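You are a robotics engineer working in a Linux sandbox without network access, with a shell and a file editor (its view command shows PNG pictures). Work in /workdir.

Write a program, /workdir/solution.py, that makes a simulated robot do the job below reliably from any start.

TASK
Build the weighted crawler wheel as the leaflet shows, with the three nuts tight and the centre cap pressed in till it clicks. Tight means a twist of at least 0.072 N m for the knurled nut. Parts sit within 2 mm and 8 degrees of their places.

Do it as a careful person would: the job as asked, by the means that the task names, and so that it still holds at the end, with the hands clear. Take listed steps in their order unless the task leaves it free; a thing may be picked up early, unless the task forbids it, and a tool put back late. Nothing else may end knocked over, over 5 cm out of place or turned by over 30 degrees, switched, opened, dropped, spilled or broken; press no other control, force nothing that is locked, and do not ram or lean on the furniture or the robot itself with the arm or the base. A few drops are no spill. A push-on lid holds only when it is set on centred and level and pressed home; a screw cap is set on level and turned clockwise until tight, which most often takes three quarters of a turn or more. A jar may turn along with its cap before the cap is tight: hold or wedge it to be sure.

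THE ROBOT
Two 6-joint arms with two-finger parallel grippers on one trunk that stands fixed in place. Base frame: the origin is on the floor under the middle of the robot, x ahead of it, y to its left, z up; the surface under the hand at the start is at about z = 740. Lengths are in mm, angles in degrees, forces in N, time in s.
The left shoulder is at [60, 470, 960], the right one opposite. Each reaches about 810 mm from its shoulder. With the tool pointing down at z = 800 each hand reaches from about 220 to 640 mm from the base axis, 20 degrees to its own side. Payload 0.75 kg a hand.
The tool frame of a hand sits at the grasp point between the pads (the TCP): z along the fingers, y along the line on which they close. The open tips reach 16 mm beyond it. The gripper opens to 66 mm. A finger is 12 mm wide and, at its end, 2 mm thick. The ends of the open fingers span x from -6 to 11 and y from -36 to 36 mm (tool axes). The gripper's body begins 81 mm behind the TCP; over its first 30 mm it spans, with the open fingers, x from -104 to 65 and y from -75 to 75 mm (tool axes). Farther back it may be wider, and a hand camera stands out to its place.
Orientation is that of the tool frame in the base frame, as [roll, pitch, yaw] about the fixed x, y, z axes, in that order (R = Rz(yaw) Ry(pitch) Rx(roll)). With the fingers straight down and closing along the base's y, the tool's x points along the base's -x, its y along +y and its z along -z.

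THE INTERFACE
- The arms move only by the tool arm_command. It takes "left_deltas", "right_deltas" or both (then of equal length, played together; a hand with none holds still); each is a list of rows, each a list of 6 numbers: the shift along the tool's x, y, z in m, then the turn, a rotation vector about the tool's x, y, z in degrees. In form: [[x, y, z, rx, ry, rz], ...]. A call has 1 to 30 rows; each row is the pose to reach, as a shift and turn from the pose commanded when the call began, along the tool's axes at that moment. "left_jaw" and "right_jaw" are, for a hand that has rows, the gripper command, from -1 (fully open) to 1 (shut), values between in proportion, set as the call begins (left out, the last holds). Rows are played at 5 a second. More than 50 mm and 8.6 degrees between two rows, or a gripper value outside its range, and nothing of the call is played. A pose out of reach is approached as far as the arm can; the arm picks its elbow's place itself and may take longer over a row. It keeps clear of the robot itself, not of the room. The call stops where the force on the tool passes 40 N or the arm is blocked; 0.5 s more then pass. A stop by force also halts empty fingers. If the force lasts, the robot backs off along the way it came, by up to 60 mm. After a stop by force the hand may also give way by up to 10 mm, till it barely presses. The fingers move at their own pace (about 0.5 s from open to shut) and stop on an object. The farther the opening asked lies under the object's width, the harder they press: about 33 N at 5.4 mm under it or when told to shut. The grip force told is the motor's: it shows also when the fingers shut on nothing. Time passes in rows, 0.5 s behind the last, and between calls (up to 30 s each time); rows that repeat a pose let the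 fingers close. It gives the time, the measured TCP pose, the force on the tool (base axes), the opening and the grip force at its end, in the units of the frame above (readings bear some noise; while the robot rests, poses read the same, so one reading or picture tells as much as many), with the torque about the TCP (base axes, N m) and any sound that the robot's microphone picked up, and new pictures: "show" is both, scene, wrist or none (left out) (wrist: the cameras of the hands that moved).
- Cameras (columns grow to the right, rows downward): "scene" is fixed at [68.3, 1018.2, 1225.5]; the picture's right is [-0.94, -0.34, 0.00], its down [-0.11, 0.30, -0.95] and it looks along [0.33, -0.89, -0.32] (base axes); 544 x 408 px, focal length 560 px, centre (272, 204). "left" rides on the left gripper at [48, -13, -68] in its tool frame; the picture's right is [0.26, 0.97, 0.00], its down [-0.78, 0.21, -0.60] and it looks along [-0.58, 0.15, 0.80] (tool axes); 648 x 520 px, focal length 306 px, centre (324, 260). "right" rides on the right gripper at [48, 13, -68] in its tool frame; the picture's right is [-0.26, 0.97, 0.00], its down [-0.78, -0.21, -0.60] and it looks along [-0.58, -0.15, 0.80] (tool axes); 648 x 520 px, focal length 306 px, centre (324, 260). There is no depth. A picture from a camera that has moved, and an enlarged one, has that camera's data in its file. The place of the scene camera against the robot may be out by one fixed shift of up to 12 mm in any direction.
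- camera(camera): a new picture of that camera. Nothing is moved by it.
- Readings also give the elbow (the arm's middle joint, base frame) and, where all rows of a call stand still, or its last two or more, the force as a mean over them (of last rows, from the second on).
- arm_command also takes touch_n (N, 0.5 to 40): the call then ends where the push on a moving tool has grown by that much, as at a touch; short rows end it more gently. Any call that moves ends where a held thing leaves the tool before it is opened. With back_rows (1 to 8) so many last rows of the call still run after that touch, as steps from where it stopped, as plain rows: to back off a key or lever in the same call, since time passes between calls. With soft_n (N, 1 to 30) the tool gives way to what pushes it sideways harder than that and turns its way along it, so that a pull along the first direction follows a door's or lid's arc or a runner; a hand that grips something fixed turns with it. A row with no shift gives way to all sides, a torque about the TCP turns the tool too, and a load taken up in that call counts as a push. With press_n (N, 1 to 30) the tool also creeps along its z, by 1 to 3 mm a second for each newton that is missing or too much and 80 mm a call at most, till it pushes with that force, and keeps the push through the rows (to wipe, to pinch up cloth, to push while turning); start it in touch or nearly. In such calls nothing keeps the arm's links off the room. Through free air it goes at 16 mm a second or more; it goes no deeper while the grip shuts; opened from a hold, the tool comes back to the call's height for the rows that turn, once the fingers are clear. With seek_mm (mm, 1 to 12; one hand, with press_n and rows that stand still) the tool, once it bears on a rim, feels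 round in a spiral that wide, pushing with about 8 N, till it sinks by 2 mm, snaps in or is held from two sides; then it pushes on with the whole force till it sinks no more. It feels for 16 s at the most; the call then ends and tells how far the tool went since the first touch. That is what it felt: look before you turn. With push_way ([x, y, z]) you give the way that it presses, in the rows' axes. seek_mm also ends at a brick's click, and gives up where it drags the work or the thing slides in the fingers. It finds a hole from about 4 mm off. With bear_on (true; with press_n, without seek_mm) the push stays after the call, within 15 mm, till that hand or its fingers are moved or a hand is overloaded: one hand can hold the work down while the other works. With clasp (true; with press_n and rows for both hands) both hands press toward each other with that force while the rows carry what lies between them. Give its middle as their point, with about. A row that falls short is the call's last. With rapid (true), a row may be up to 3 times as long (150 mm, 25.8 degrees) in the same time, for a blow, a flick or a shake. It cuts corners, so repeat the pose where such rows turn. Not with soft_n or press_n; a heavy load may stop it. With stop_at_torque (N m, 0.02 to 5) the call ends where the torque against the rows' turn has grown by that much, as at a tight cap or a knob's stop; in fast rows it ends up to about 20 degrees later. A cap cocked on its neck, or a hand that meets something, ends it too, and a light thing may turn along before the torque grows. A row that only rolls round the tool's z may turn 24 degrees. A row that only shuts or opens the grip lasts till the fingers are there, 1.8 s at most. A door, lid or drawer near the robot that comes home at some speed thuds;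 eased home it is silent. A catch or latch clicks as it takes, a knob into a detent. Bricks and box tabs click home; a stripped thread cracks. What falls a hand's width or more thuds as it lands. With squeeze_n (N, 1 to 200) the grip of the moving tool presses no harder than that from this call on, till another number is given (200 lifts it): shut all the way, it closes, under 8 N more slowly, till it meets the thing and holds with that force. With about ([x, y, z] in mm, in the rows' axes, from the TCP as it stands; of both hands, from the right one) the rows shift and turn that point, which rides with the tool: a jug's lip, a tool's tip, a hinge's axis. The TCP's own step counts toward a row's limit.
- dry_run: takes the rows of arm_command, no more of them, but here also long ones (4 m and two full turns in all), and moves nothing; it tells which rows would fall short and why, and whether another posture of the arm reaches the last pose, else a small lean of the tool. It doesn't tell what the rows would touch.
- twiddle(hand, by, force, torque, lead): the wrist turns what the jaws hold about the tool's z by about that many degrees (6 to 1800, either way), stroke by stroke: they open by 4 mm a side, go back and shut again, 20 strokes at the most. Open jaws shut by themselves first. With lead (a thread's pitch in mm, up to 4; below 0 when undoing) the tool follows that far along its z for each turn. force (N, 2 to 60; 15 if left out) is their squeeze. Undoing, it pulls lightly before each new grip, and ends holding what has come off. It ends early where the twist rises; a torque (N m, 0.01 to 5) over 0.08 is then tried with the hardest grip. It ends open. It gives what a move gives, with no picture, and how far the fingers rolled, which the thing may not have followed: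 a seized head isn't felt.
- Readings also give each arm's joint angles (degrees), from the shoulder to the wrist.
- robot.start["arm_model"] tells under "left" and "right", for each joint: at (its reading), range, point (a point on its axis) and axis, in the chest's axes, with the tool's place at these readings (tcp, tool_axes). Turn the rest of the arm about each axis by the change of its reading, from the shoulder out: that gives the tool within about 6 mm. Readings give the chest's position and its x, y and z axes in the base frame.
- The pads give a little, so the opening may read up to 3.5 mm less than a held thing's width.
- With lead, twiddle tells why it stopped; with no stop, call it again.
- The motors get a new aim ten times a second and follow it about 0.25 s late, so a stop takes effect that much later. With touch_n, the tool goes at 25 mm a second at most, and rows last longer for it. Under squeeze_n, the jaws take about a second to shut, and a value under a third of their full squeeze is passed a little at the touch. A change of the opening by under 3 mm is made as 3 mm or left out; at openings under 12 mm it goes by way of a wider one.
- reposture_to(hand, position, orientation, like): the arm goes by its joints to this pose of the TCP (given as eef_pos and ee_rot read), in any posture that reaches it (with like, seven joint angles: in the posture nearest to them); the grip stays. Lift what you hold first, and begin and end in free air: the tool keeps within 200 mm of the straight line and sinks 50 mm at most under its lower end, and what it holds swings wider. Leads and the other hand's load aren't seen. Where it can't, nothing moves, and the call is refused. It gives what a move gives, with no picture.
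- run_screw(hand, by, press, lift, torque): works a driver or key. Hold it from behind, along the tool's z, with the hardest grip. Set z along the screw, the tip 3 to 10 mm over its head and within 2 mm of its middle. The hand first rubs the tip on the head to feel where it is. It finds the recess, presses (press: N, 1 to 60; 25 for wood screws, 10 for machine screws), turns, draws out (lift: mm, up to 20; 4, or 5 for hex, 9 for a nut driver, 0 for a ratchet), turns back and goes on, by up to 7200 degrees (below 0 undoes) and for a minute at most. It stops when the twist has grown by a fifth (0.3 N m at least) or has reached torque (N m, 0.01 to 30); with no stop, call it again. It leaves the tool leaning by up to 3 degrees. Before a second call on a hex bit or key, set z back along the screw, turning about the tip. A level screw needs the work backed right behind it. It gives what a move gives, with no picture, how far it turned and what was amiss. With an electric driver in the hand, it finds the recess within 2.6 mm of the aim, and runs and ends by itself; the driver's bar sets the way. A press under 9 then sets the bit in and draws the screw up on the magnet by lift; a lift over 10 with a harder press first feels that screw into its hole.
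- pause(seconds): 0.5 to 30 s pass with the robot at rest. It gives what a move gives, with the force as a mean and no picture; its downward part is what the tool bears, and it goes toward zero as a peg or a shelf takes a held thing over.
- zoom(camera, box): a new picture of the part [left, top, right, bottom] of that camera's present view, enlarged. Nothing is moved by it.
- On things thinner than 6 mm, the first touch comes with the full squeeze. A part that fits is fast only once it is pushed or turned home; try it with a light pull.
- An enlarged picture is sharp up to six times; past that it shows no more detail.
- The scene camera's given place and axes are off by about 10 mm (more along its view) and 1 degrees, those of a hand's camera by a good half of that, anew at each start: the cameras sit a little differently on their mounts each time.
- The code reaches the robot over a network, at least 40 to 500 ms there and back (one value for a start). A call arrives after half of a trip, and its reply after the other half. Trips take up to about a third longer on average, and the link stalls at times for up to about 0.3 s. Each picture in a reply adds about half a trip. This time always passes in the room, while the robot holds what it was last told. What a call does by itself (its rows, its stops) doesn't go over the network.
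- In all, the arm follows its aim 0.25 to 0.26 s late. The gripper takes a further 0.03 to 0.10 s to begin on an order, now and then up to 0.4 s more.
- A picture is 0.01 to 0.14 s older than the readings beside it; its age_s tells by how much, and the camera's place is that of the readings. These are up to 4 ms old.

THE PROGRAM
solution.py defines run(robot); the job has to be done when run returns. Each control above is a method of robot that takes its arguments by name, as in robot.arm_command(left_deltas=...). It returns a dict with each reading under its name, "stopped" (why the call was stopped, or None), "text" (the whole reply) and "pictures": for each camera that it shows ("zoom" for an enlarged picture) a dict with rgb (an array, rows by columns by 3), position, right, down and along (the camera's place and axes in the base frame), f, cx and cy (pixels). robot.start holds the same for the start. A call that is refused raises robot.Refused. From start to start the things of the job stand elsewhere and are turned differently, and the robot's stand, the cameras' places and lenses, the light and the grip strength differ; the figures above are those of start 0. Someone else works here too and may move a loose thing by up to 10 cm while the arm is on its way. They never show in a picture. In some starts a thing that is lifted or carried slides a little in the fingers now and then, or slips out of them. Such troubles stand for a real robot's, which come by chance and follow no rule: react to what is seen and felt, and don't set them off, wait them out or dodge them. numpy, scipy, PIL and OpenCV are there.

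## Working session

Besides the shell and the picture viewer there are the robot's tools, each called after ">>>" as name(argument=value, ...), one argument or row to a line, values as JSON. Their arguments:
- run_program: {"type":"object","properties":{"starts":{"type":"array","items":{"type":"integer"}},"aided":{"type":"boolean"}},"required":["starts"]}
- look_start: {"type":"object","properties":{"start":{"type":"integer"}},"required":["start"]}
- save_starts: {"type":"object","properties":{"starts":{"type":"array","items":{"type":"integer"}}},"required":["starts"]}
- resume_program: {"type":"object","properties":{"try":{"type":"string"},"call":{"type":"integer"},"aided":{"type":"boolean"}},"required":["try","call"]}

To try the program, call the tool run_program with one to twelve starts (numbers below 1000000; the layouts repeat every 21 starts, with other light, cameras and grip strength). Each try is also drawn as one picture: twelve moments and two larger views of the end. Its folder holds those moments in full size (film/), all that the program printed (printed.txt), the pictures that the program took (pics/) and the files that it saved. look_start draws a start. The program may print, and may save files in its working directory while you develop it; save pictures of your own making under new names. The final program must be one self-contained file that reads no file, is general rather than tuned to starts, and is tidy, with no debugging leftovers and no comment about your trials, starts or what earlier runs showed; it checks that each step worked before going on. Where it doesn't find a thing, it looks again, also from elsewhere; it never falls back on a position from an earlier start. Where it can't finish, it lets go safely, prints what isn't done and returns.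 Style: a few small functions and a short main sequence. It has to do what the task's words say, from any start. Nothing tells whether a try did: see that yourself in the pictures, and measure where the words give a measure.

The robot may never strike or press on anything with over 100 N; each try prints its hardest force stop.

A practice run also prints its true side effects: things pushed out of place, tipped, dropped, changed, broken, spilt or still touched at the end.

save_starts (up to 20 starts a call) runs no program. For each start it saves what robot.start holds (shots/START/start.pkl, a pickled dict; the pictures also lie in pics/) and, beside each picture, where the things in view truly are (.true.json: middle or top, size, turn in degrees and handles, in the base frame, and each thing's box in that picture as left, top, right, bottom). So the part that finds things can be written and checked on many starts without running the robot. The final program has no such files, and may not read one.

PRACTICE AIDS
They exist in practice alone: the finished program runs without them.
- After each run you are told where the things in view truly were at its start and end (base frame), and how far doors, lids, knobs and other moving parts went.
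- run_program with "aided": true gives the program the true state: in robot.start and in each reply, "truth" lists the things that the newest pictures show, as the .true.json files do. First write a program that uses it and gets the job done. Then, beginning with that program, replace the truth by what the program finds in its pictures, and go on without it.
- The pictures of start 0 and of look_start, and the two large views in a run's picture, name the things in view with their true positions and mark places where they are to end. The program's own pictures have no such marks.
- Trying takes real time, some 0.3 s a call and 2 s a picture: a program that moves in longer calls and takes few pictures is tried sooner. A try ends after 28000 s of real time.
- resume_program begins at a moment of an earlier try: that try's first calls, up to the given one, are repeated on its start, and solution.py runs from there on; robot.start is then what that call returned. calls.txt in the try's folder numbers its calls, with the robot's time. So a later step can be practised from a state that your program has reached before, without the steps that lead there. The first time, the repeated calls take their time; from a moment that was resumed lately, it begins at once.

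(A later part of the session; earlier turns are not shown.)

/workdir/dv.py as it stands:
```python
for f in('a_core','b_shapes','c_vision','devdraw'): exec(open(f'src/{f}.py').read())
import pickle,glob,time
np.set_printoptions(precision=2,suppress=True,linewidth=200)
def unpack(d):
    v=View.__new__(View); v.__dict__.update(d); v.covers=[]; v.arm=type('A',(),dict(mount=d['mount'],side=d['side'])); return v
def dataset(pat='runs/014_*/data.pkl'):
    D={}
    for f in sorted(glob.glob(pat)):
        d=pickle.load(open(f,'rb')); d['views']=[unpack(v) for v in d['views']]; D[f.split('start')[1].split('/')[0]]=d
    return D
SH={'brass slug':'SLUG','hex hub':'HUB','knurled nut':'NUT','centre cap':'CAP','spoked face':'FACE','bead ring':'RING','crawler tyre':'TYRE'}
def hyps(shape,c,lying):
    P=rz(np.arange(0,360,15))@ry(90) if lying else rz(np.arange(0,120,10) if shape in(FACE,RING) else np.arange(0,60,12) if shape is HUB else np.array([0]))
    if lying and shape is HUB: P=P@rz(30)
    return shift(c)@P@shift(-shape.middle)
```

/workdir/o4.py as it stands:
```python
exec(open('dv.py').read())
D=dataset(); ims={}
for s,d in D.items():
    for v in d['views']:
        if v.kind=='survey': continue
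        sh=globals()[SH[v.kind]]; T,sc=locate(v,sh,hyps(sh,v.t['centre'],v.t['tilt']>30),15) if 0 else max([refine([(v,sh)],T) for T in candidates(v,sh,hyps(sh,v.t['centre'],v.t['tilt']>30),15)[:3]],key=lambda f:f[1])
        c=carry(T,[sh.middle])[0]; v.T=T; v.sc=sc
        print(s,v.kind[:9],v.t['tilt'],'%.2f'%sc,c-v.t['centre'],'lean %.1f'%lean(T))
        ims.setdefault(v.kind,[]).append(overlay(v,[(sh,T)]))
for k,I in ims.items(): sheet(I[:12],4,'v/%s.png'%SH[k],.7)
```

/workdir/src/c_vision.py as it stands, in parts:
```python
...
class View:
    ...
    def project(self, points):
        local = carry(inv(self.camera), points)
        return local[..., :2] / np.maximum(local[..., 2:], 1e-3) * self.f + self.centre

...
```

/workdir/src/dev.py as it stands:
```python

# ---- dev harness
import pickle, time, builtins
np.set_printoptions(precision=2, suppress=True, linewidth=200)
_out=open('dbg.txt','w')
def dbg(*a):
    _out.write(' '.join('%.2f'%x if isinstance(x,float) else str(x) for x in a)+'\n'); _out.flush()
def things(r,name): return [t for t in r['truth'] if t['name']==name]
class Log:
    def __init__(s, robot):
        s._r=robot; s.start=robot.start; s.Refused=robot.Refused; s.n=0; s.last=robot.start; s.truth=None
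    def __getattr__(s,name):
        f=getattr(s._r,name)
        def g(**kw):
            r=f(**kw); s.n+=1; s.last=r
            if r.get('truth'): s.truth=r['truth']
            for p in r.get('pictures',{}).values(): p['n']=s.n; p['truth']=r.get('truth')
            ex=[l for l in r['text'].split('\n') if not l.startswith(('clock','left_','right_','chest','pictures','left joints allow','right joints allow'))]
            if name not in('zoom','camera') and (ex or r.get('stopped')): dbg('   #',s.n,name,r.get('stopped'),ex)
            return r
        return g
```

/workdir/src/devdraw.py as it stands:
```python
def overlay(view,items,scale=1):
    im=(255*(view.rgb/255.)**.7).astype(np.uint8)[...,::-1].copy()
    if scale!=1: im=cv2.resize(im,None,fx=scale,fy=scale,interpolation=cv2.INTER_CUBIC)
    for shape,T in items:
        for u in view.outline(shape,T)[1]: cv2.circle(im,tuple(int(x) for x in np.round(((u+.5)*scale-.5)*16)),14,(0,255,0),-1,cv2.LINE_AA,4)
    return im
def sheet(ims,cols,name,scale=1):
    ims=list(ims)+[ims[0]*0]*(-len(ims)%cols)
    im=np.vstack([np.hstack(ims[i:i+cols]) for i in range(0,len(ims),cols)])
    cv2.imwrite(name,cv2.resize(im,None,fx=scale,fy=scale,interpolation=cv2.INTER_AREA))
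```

View /workdir/v/a.png

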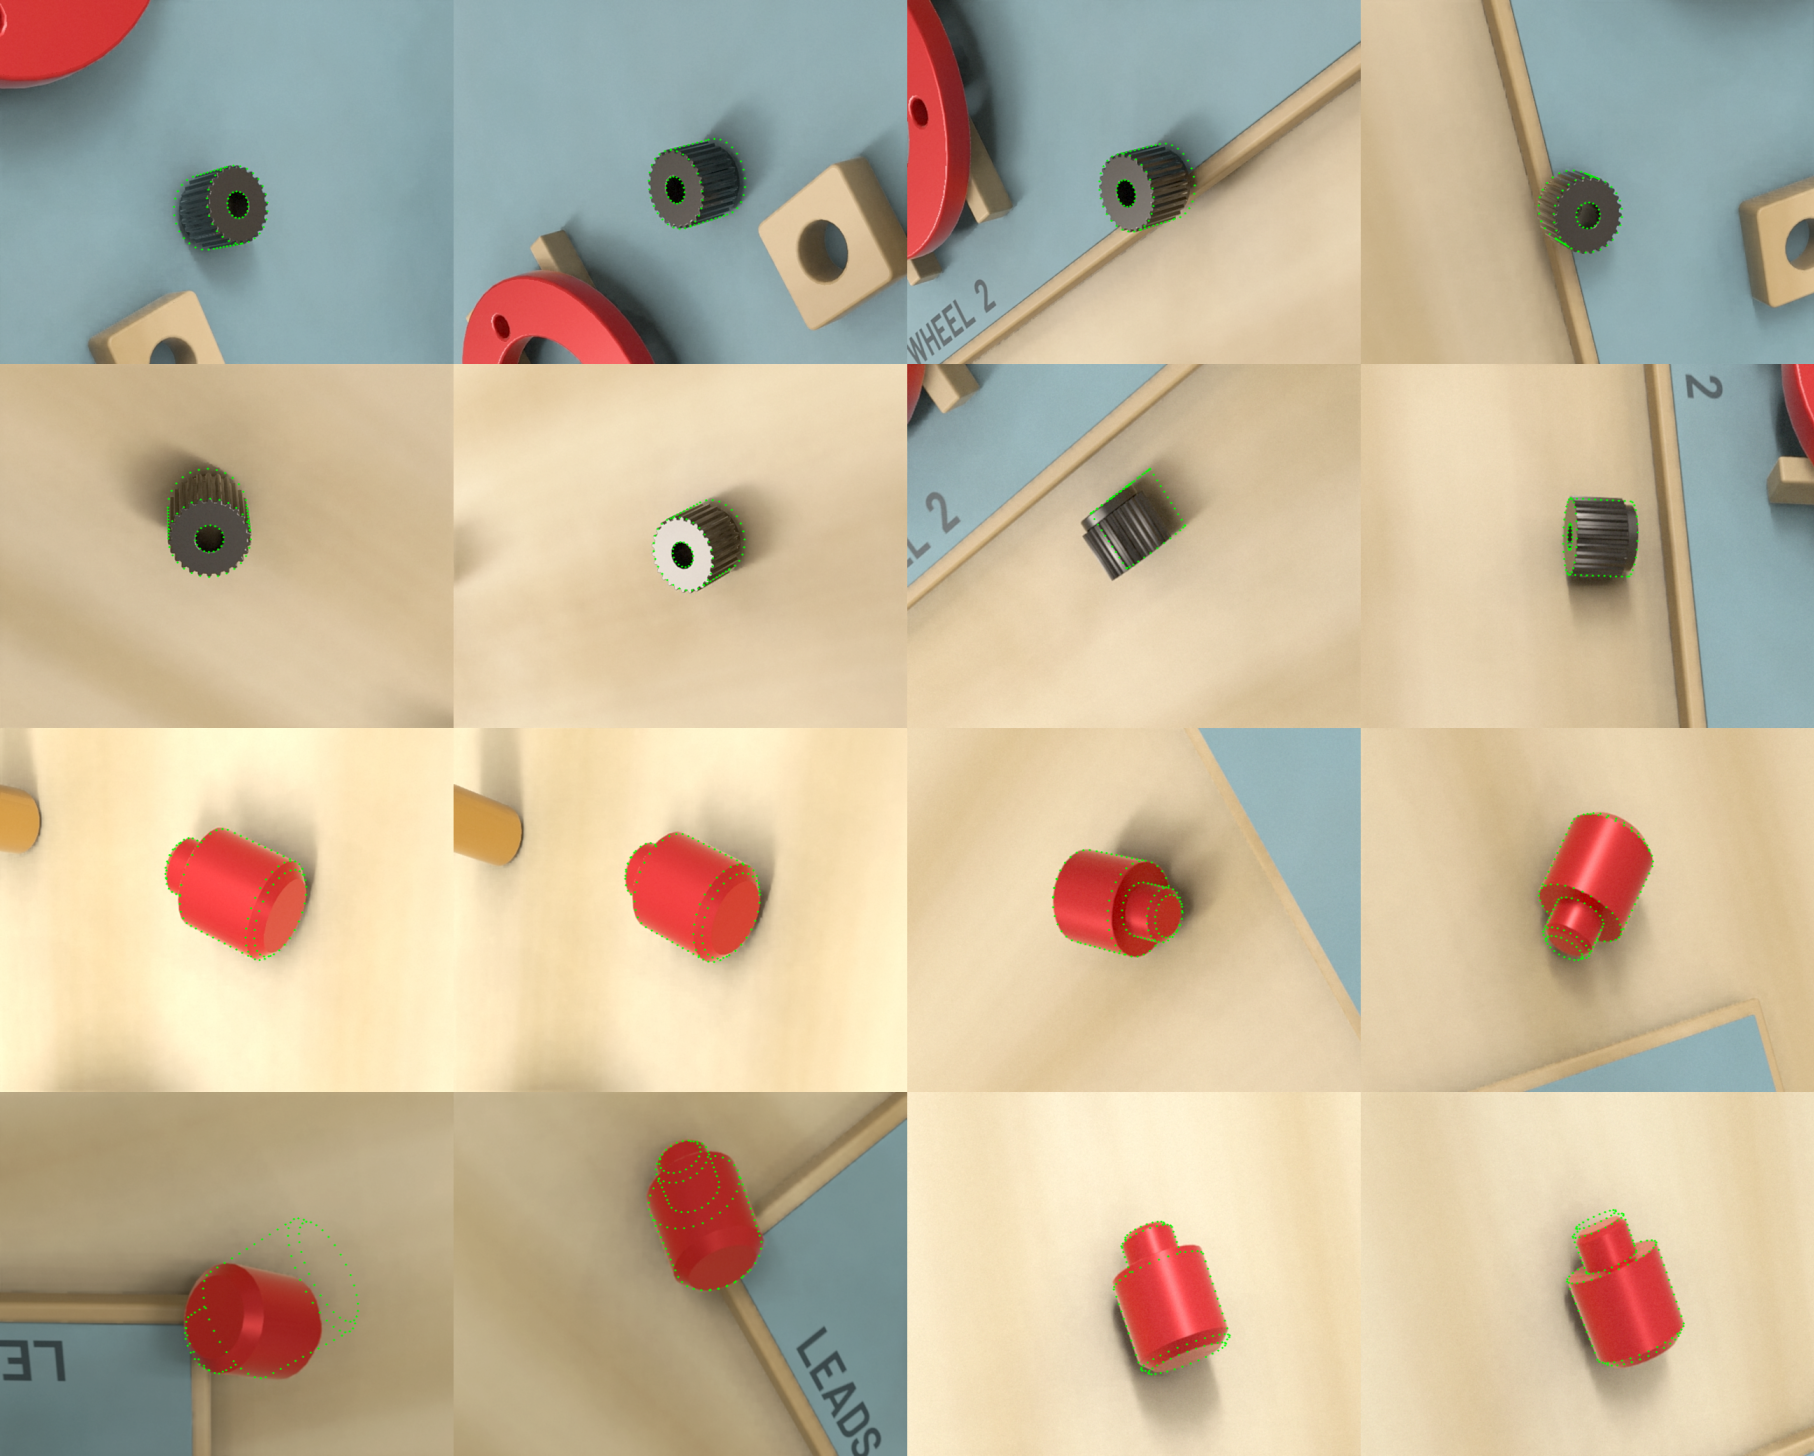

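View /workdir/v/b.png

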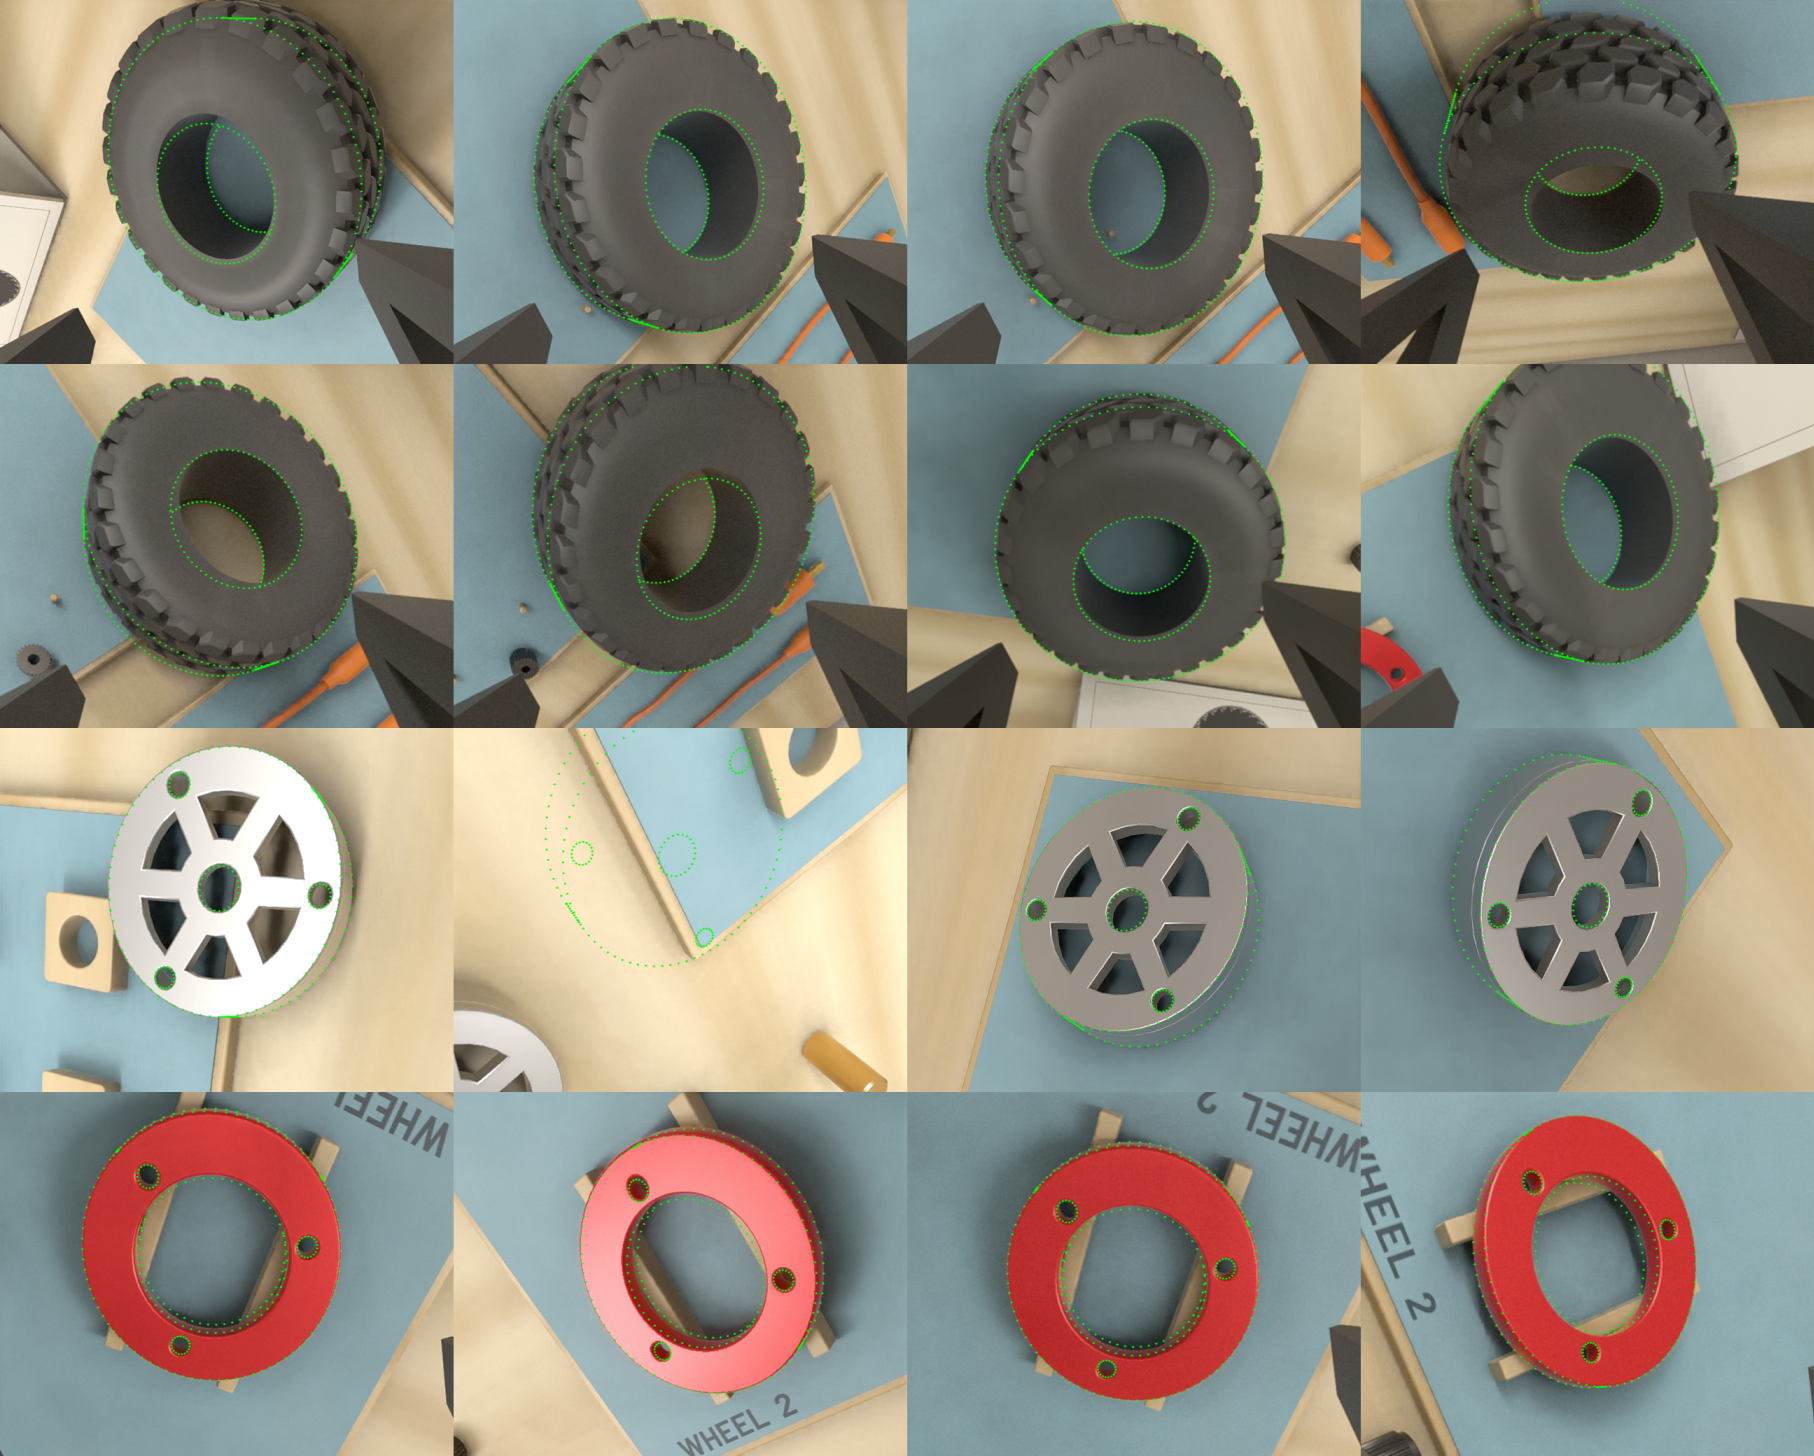

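```bash
cd /workdir
cat > o5.py <<'E'
exec(open('dv.py').read())
D=dataset(); ims=[]
for s,d in D.items():
    for v in d['views']:
        if v.kind=='knurled nut' and v.t['tilt'] or v.kind=='hex hub' and s in('34','29'):
            u=v.project(np.array([v.t['centre']]))[0]; m=(v.rgb.sum(2)<200)if 'nut' in v.kind else (v.rgb[...,2]>1.7*v.rgb[...,0]); y,x=np.nonzero(m); u=np.array([np.median(x),np.median(y)]); r=100 if 'nut' in v.kind else 150
            ims.append(cv2.resize(cv2.getRectSubPix(overlay(v,[]),(2*r,2*r),tuple(u)),(440,440),interpolation=cv2.INTER_CUBIC))
sheet(ims,4,'v/a.png')
E
python3 o5.py
```

```text
(no output)
```

View /workdir/v/a.png

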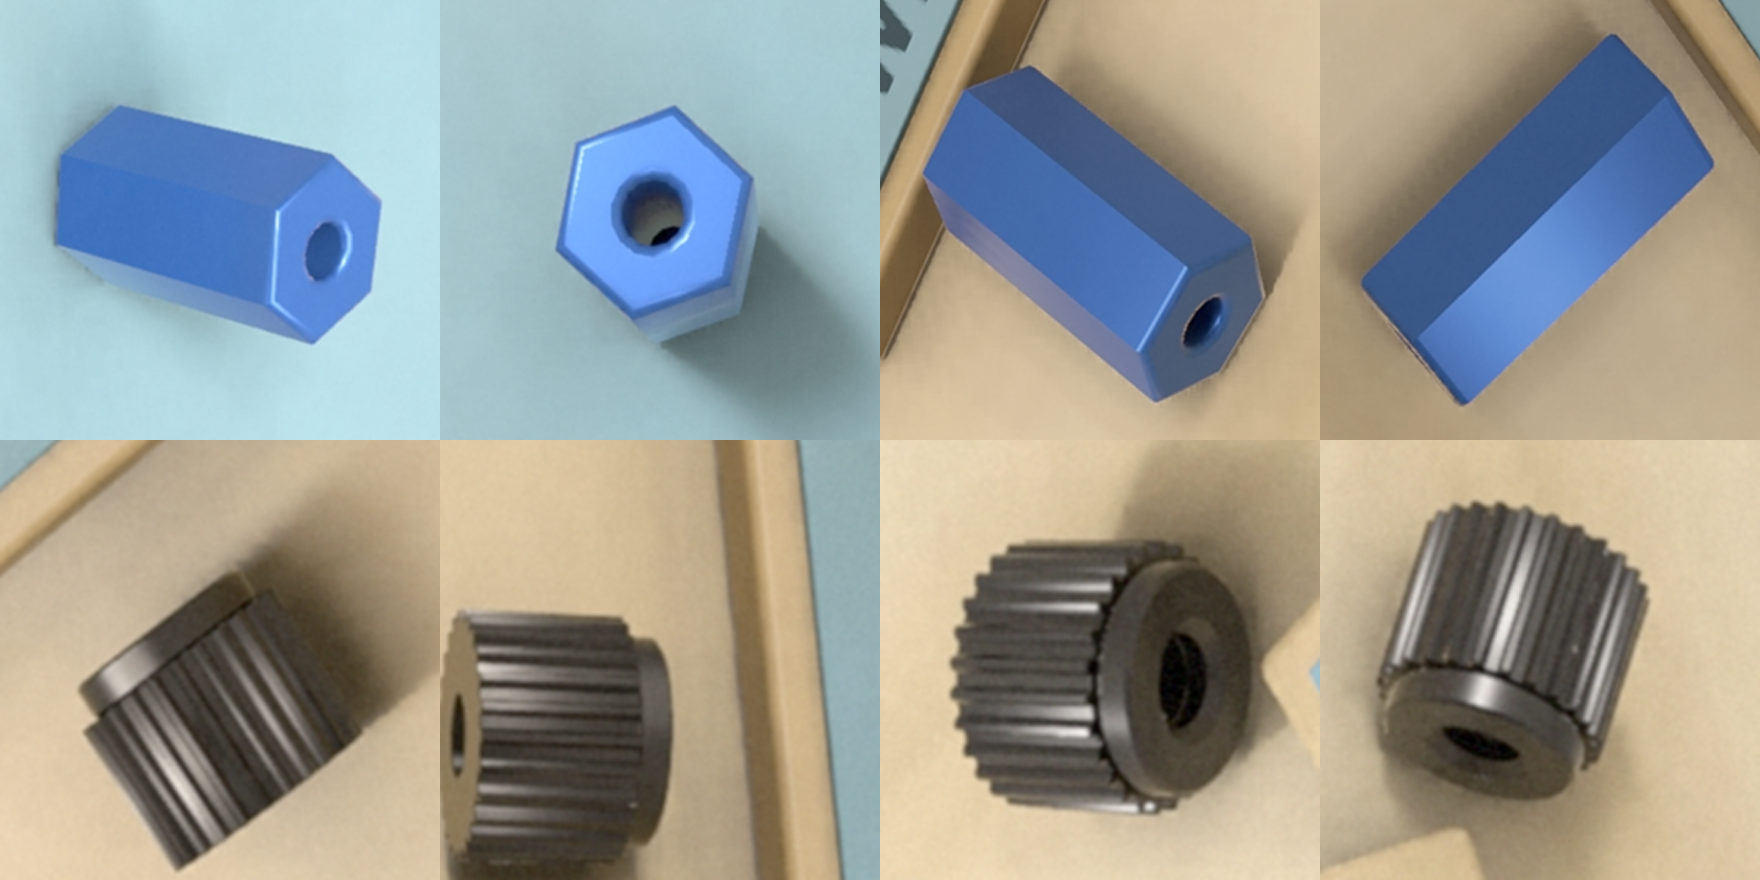

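```bash
cd /workdir && ls -la && wc -l src/*.py t3.py dv.py o4.py
```

```text
total 190556
drwxr-xr-x  8 agent agent     4096 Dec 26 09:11 .
drwxr-xr-x 22 root  root      4096 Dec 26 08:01 ..
-rw-r--r--  1 agent agent      639 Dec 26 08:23 an1.py
-rw-r--r--  1 agent agent      640 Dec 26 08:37 an2.py
-rw-r--r--  1 agent agent     2087 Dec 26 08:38 an3.py
-rw-r--r--  1 agent agent      948 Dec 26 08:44 an4.py
-rw-r--r--  1 agent agent     1679 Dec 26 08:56 an5.py
-rw-r--r--  1 agent agent     1309 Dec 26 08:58 an6.py
-rw-r--r--  1 agent agent      484 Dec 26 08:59 an7.py
-rw-r--r--  1 agent agent   376515 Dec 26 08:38 barrelobs.pkl
-rw-r--r--  1 agent agent   151677 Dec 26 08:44 ctl.pkl
-rw-r--r--  1 agent agent      941 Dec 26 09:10 dv.py
-rw-r--r--  1 agent agent      812 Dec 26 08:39 f0.py
-rw-r--r--  1 agent agent     1767 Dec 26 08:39 f1.py
-rw-r--r--  1 agent agent     3219 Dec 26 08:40 f2.py
-rw-r--r--  1 agent agent     1097 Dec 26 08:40 fingerfit.pkl
-rw-r--r--  1 agent agent 97083408 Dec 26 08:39 fingerpics.pkl
-rw-r--r--  1 agent agent      682 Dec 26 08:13 kin.py
-rw-r--r--  1 agent agent     4231 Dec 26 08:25 lib0.py
-rw-r--r--  1 agent agent     1383 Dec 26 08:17 m1.py
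-rw-r--r--  1 agent agent      752 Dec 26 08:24 m2.py
-rw-r--r--  1 agent agent     1141 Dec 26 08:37 m3.py
-rw-r--r--  1 agent agent     5832 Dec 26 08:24 meas.py
-rw-r--r--  1 agent agent      432 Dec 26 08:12 mont.py
-rw-r--r--  1 agent agent     1272 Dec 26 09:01 o1.py
-rw-r--r--  1 agent agent     1538 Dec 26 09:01 o2.py
-rw-r--r--  1 agent agent      750 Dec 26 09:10 o3.py
-rw-r--r--  1 agent agent      608 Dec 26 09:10 o4.py
-rw-r--r--  1 agent agent      562 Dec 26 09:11 o5.py
drwxr-xr-x  2 agent agent     4096 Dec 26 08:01 pics
drwxr-xr-x 27 agent agent     4096 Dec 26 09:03 runs
-rw-r--r--  1 agent agent      676 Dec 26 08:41 s0.py
drwxr-xr-x 23 agent agent     4096 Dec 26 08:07 shots
-rw-r--r--  1 agent agent    30888 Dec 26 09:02 solution.py
drwxr-xr-x  2 agent agent     4096 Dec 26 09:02 src
drwxr-xr-x  3 agent agent     4096 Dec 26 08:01 start0
-rw-r--r--  1 agent agent 97308926 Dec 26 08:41 surveypics.pkl
-rw-r--r--  1 agent agent     2999 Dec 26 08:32 t1.py
-rw-r--r--  1 agent agent      777 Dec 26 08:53 t2.py
-rw-r--r--  1 agent agent     1921 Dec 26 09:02 t3.py
-rw-r--r--  1 agent agent      682 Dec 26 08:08 tab.py
drwxr-xr-x  2 agent agent     4096 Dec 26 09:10 v
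  226 src/a_core.py
  128 src/b_shapes.py
  145 src/c_vision.py
  112 src/d_cell.py
   21 src/dev.py
   11 src/devdraw.py
   28 t3.py
   15 dv.py
   10 o4.py
  696 total
```

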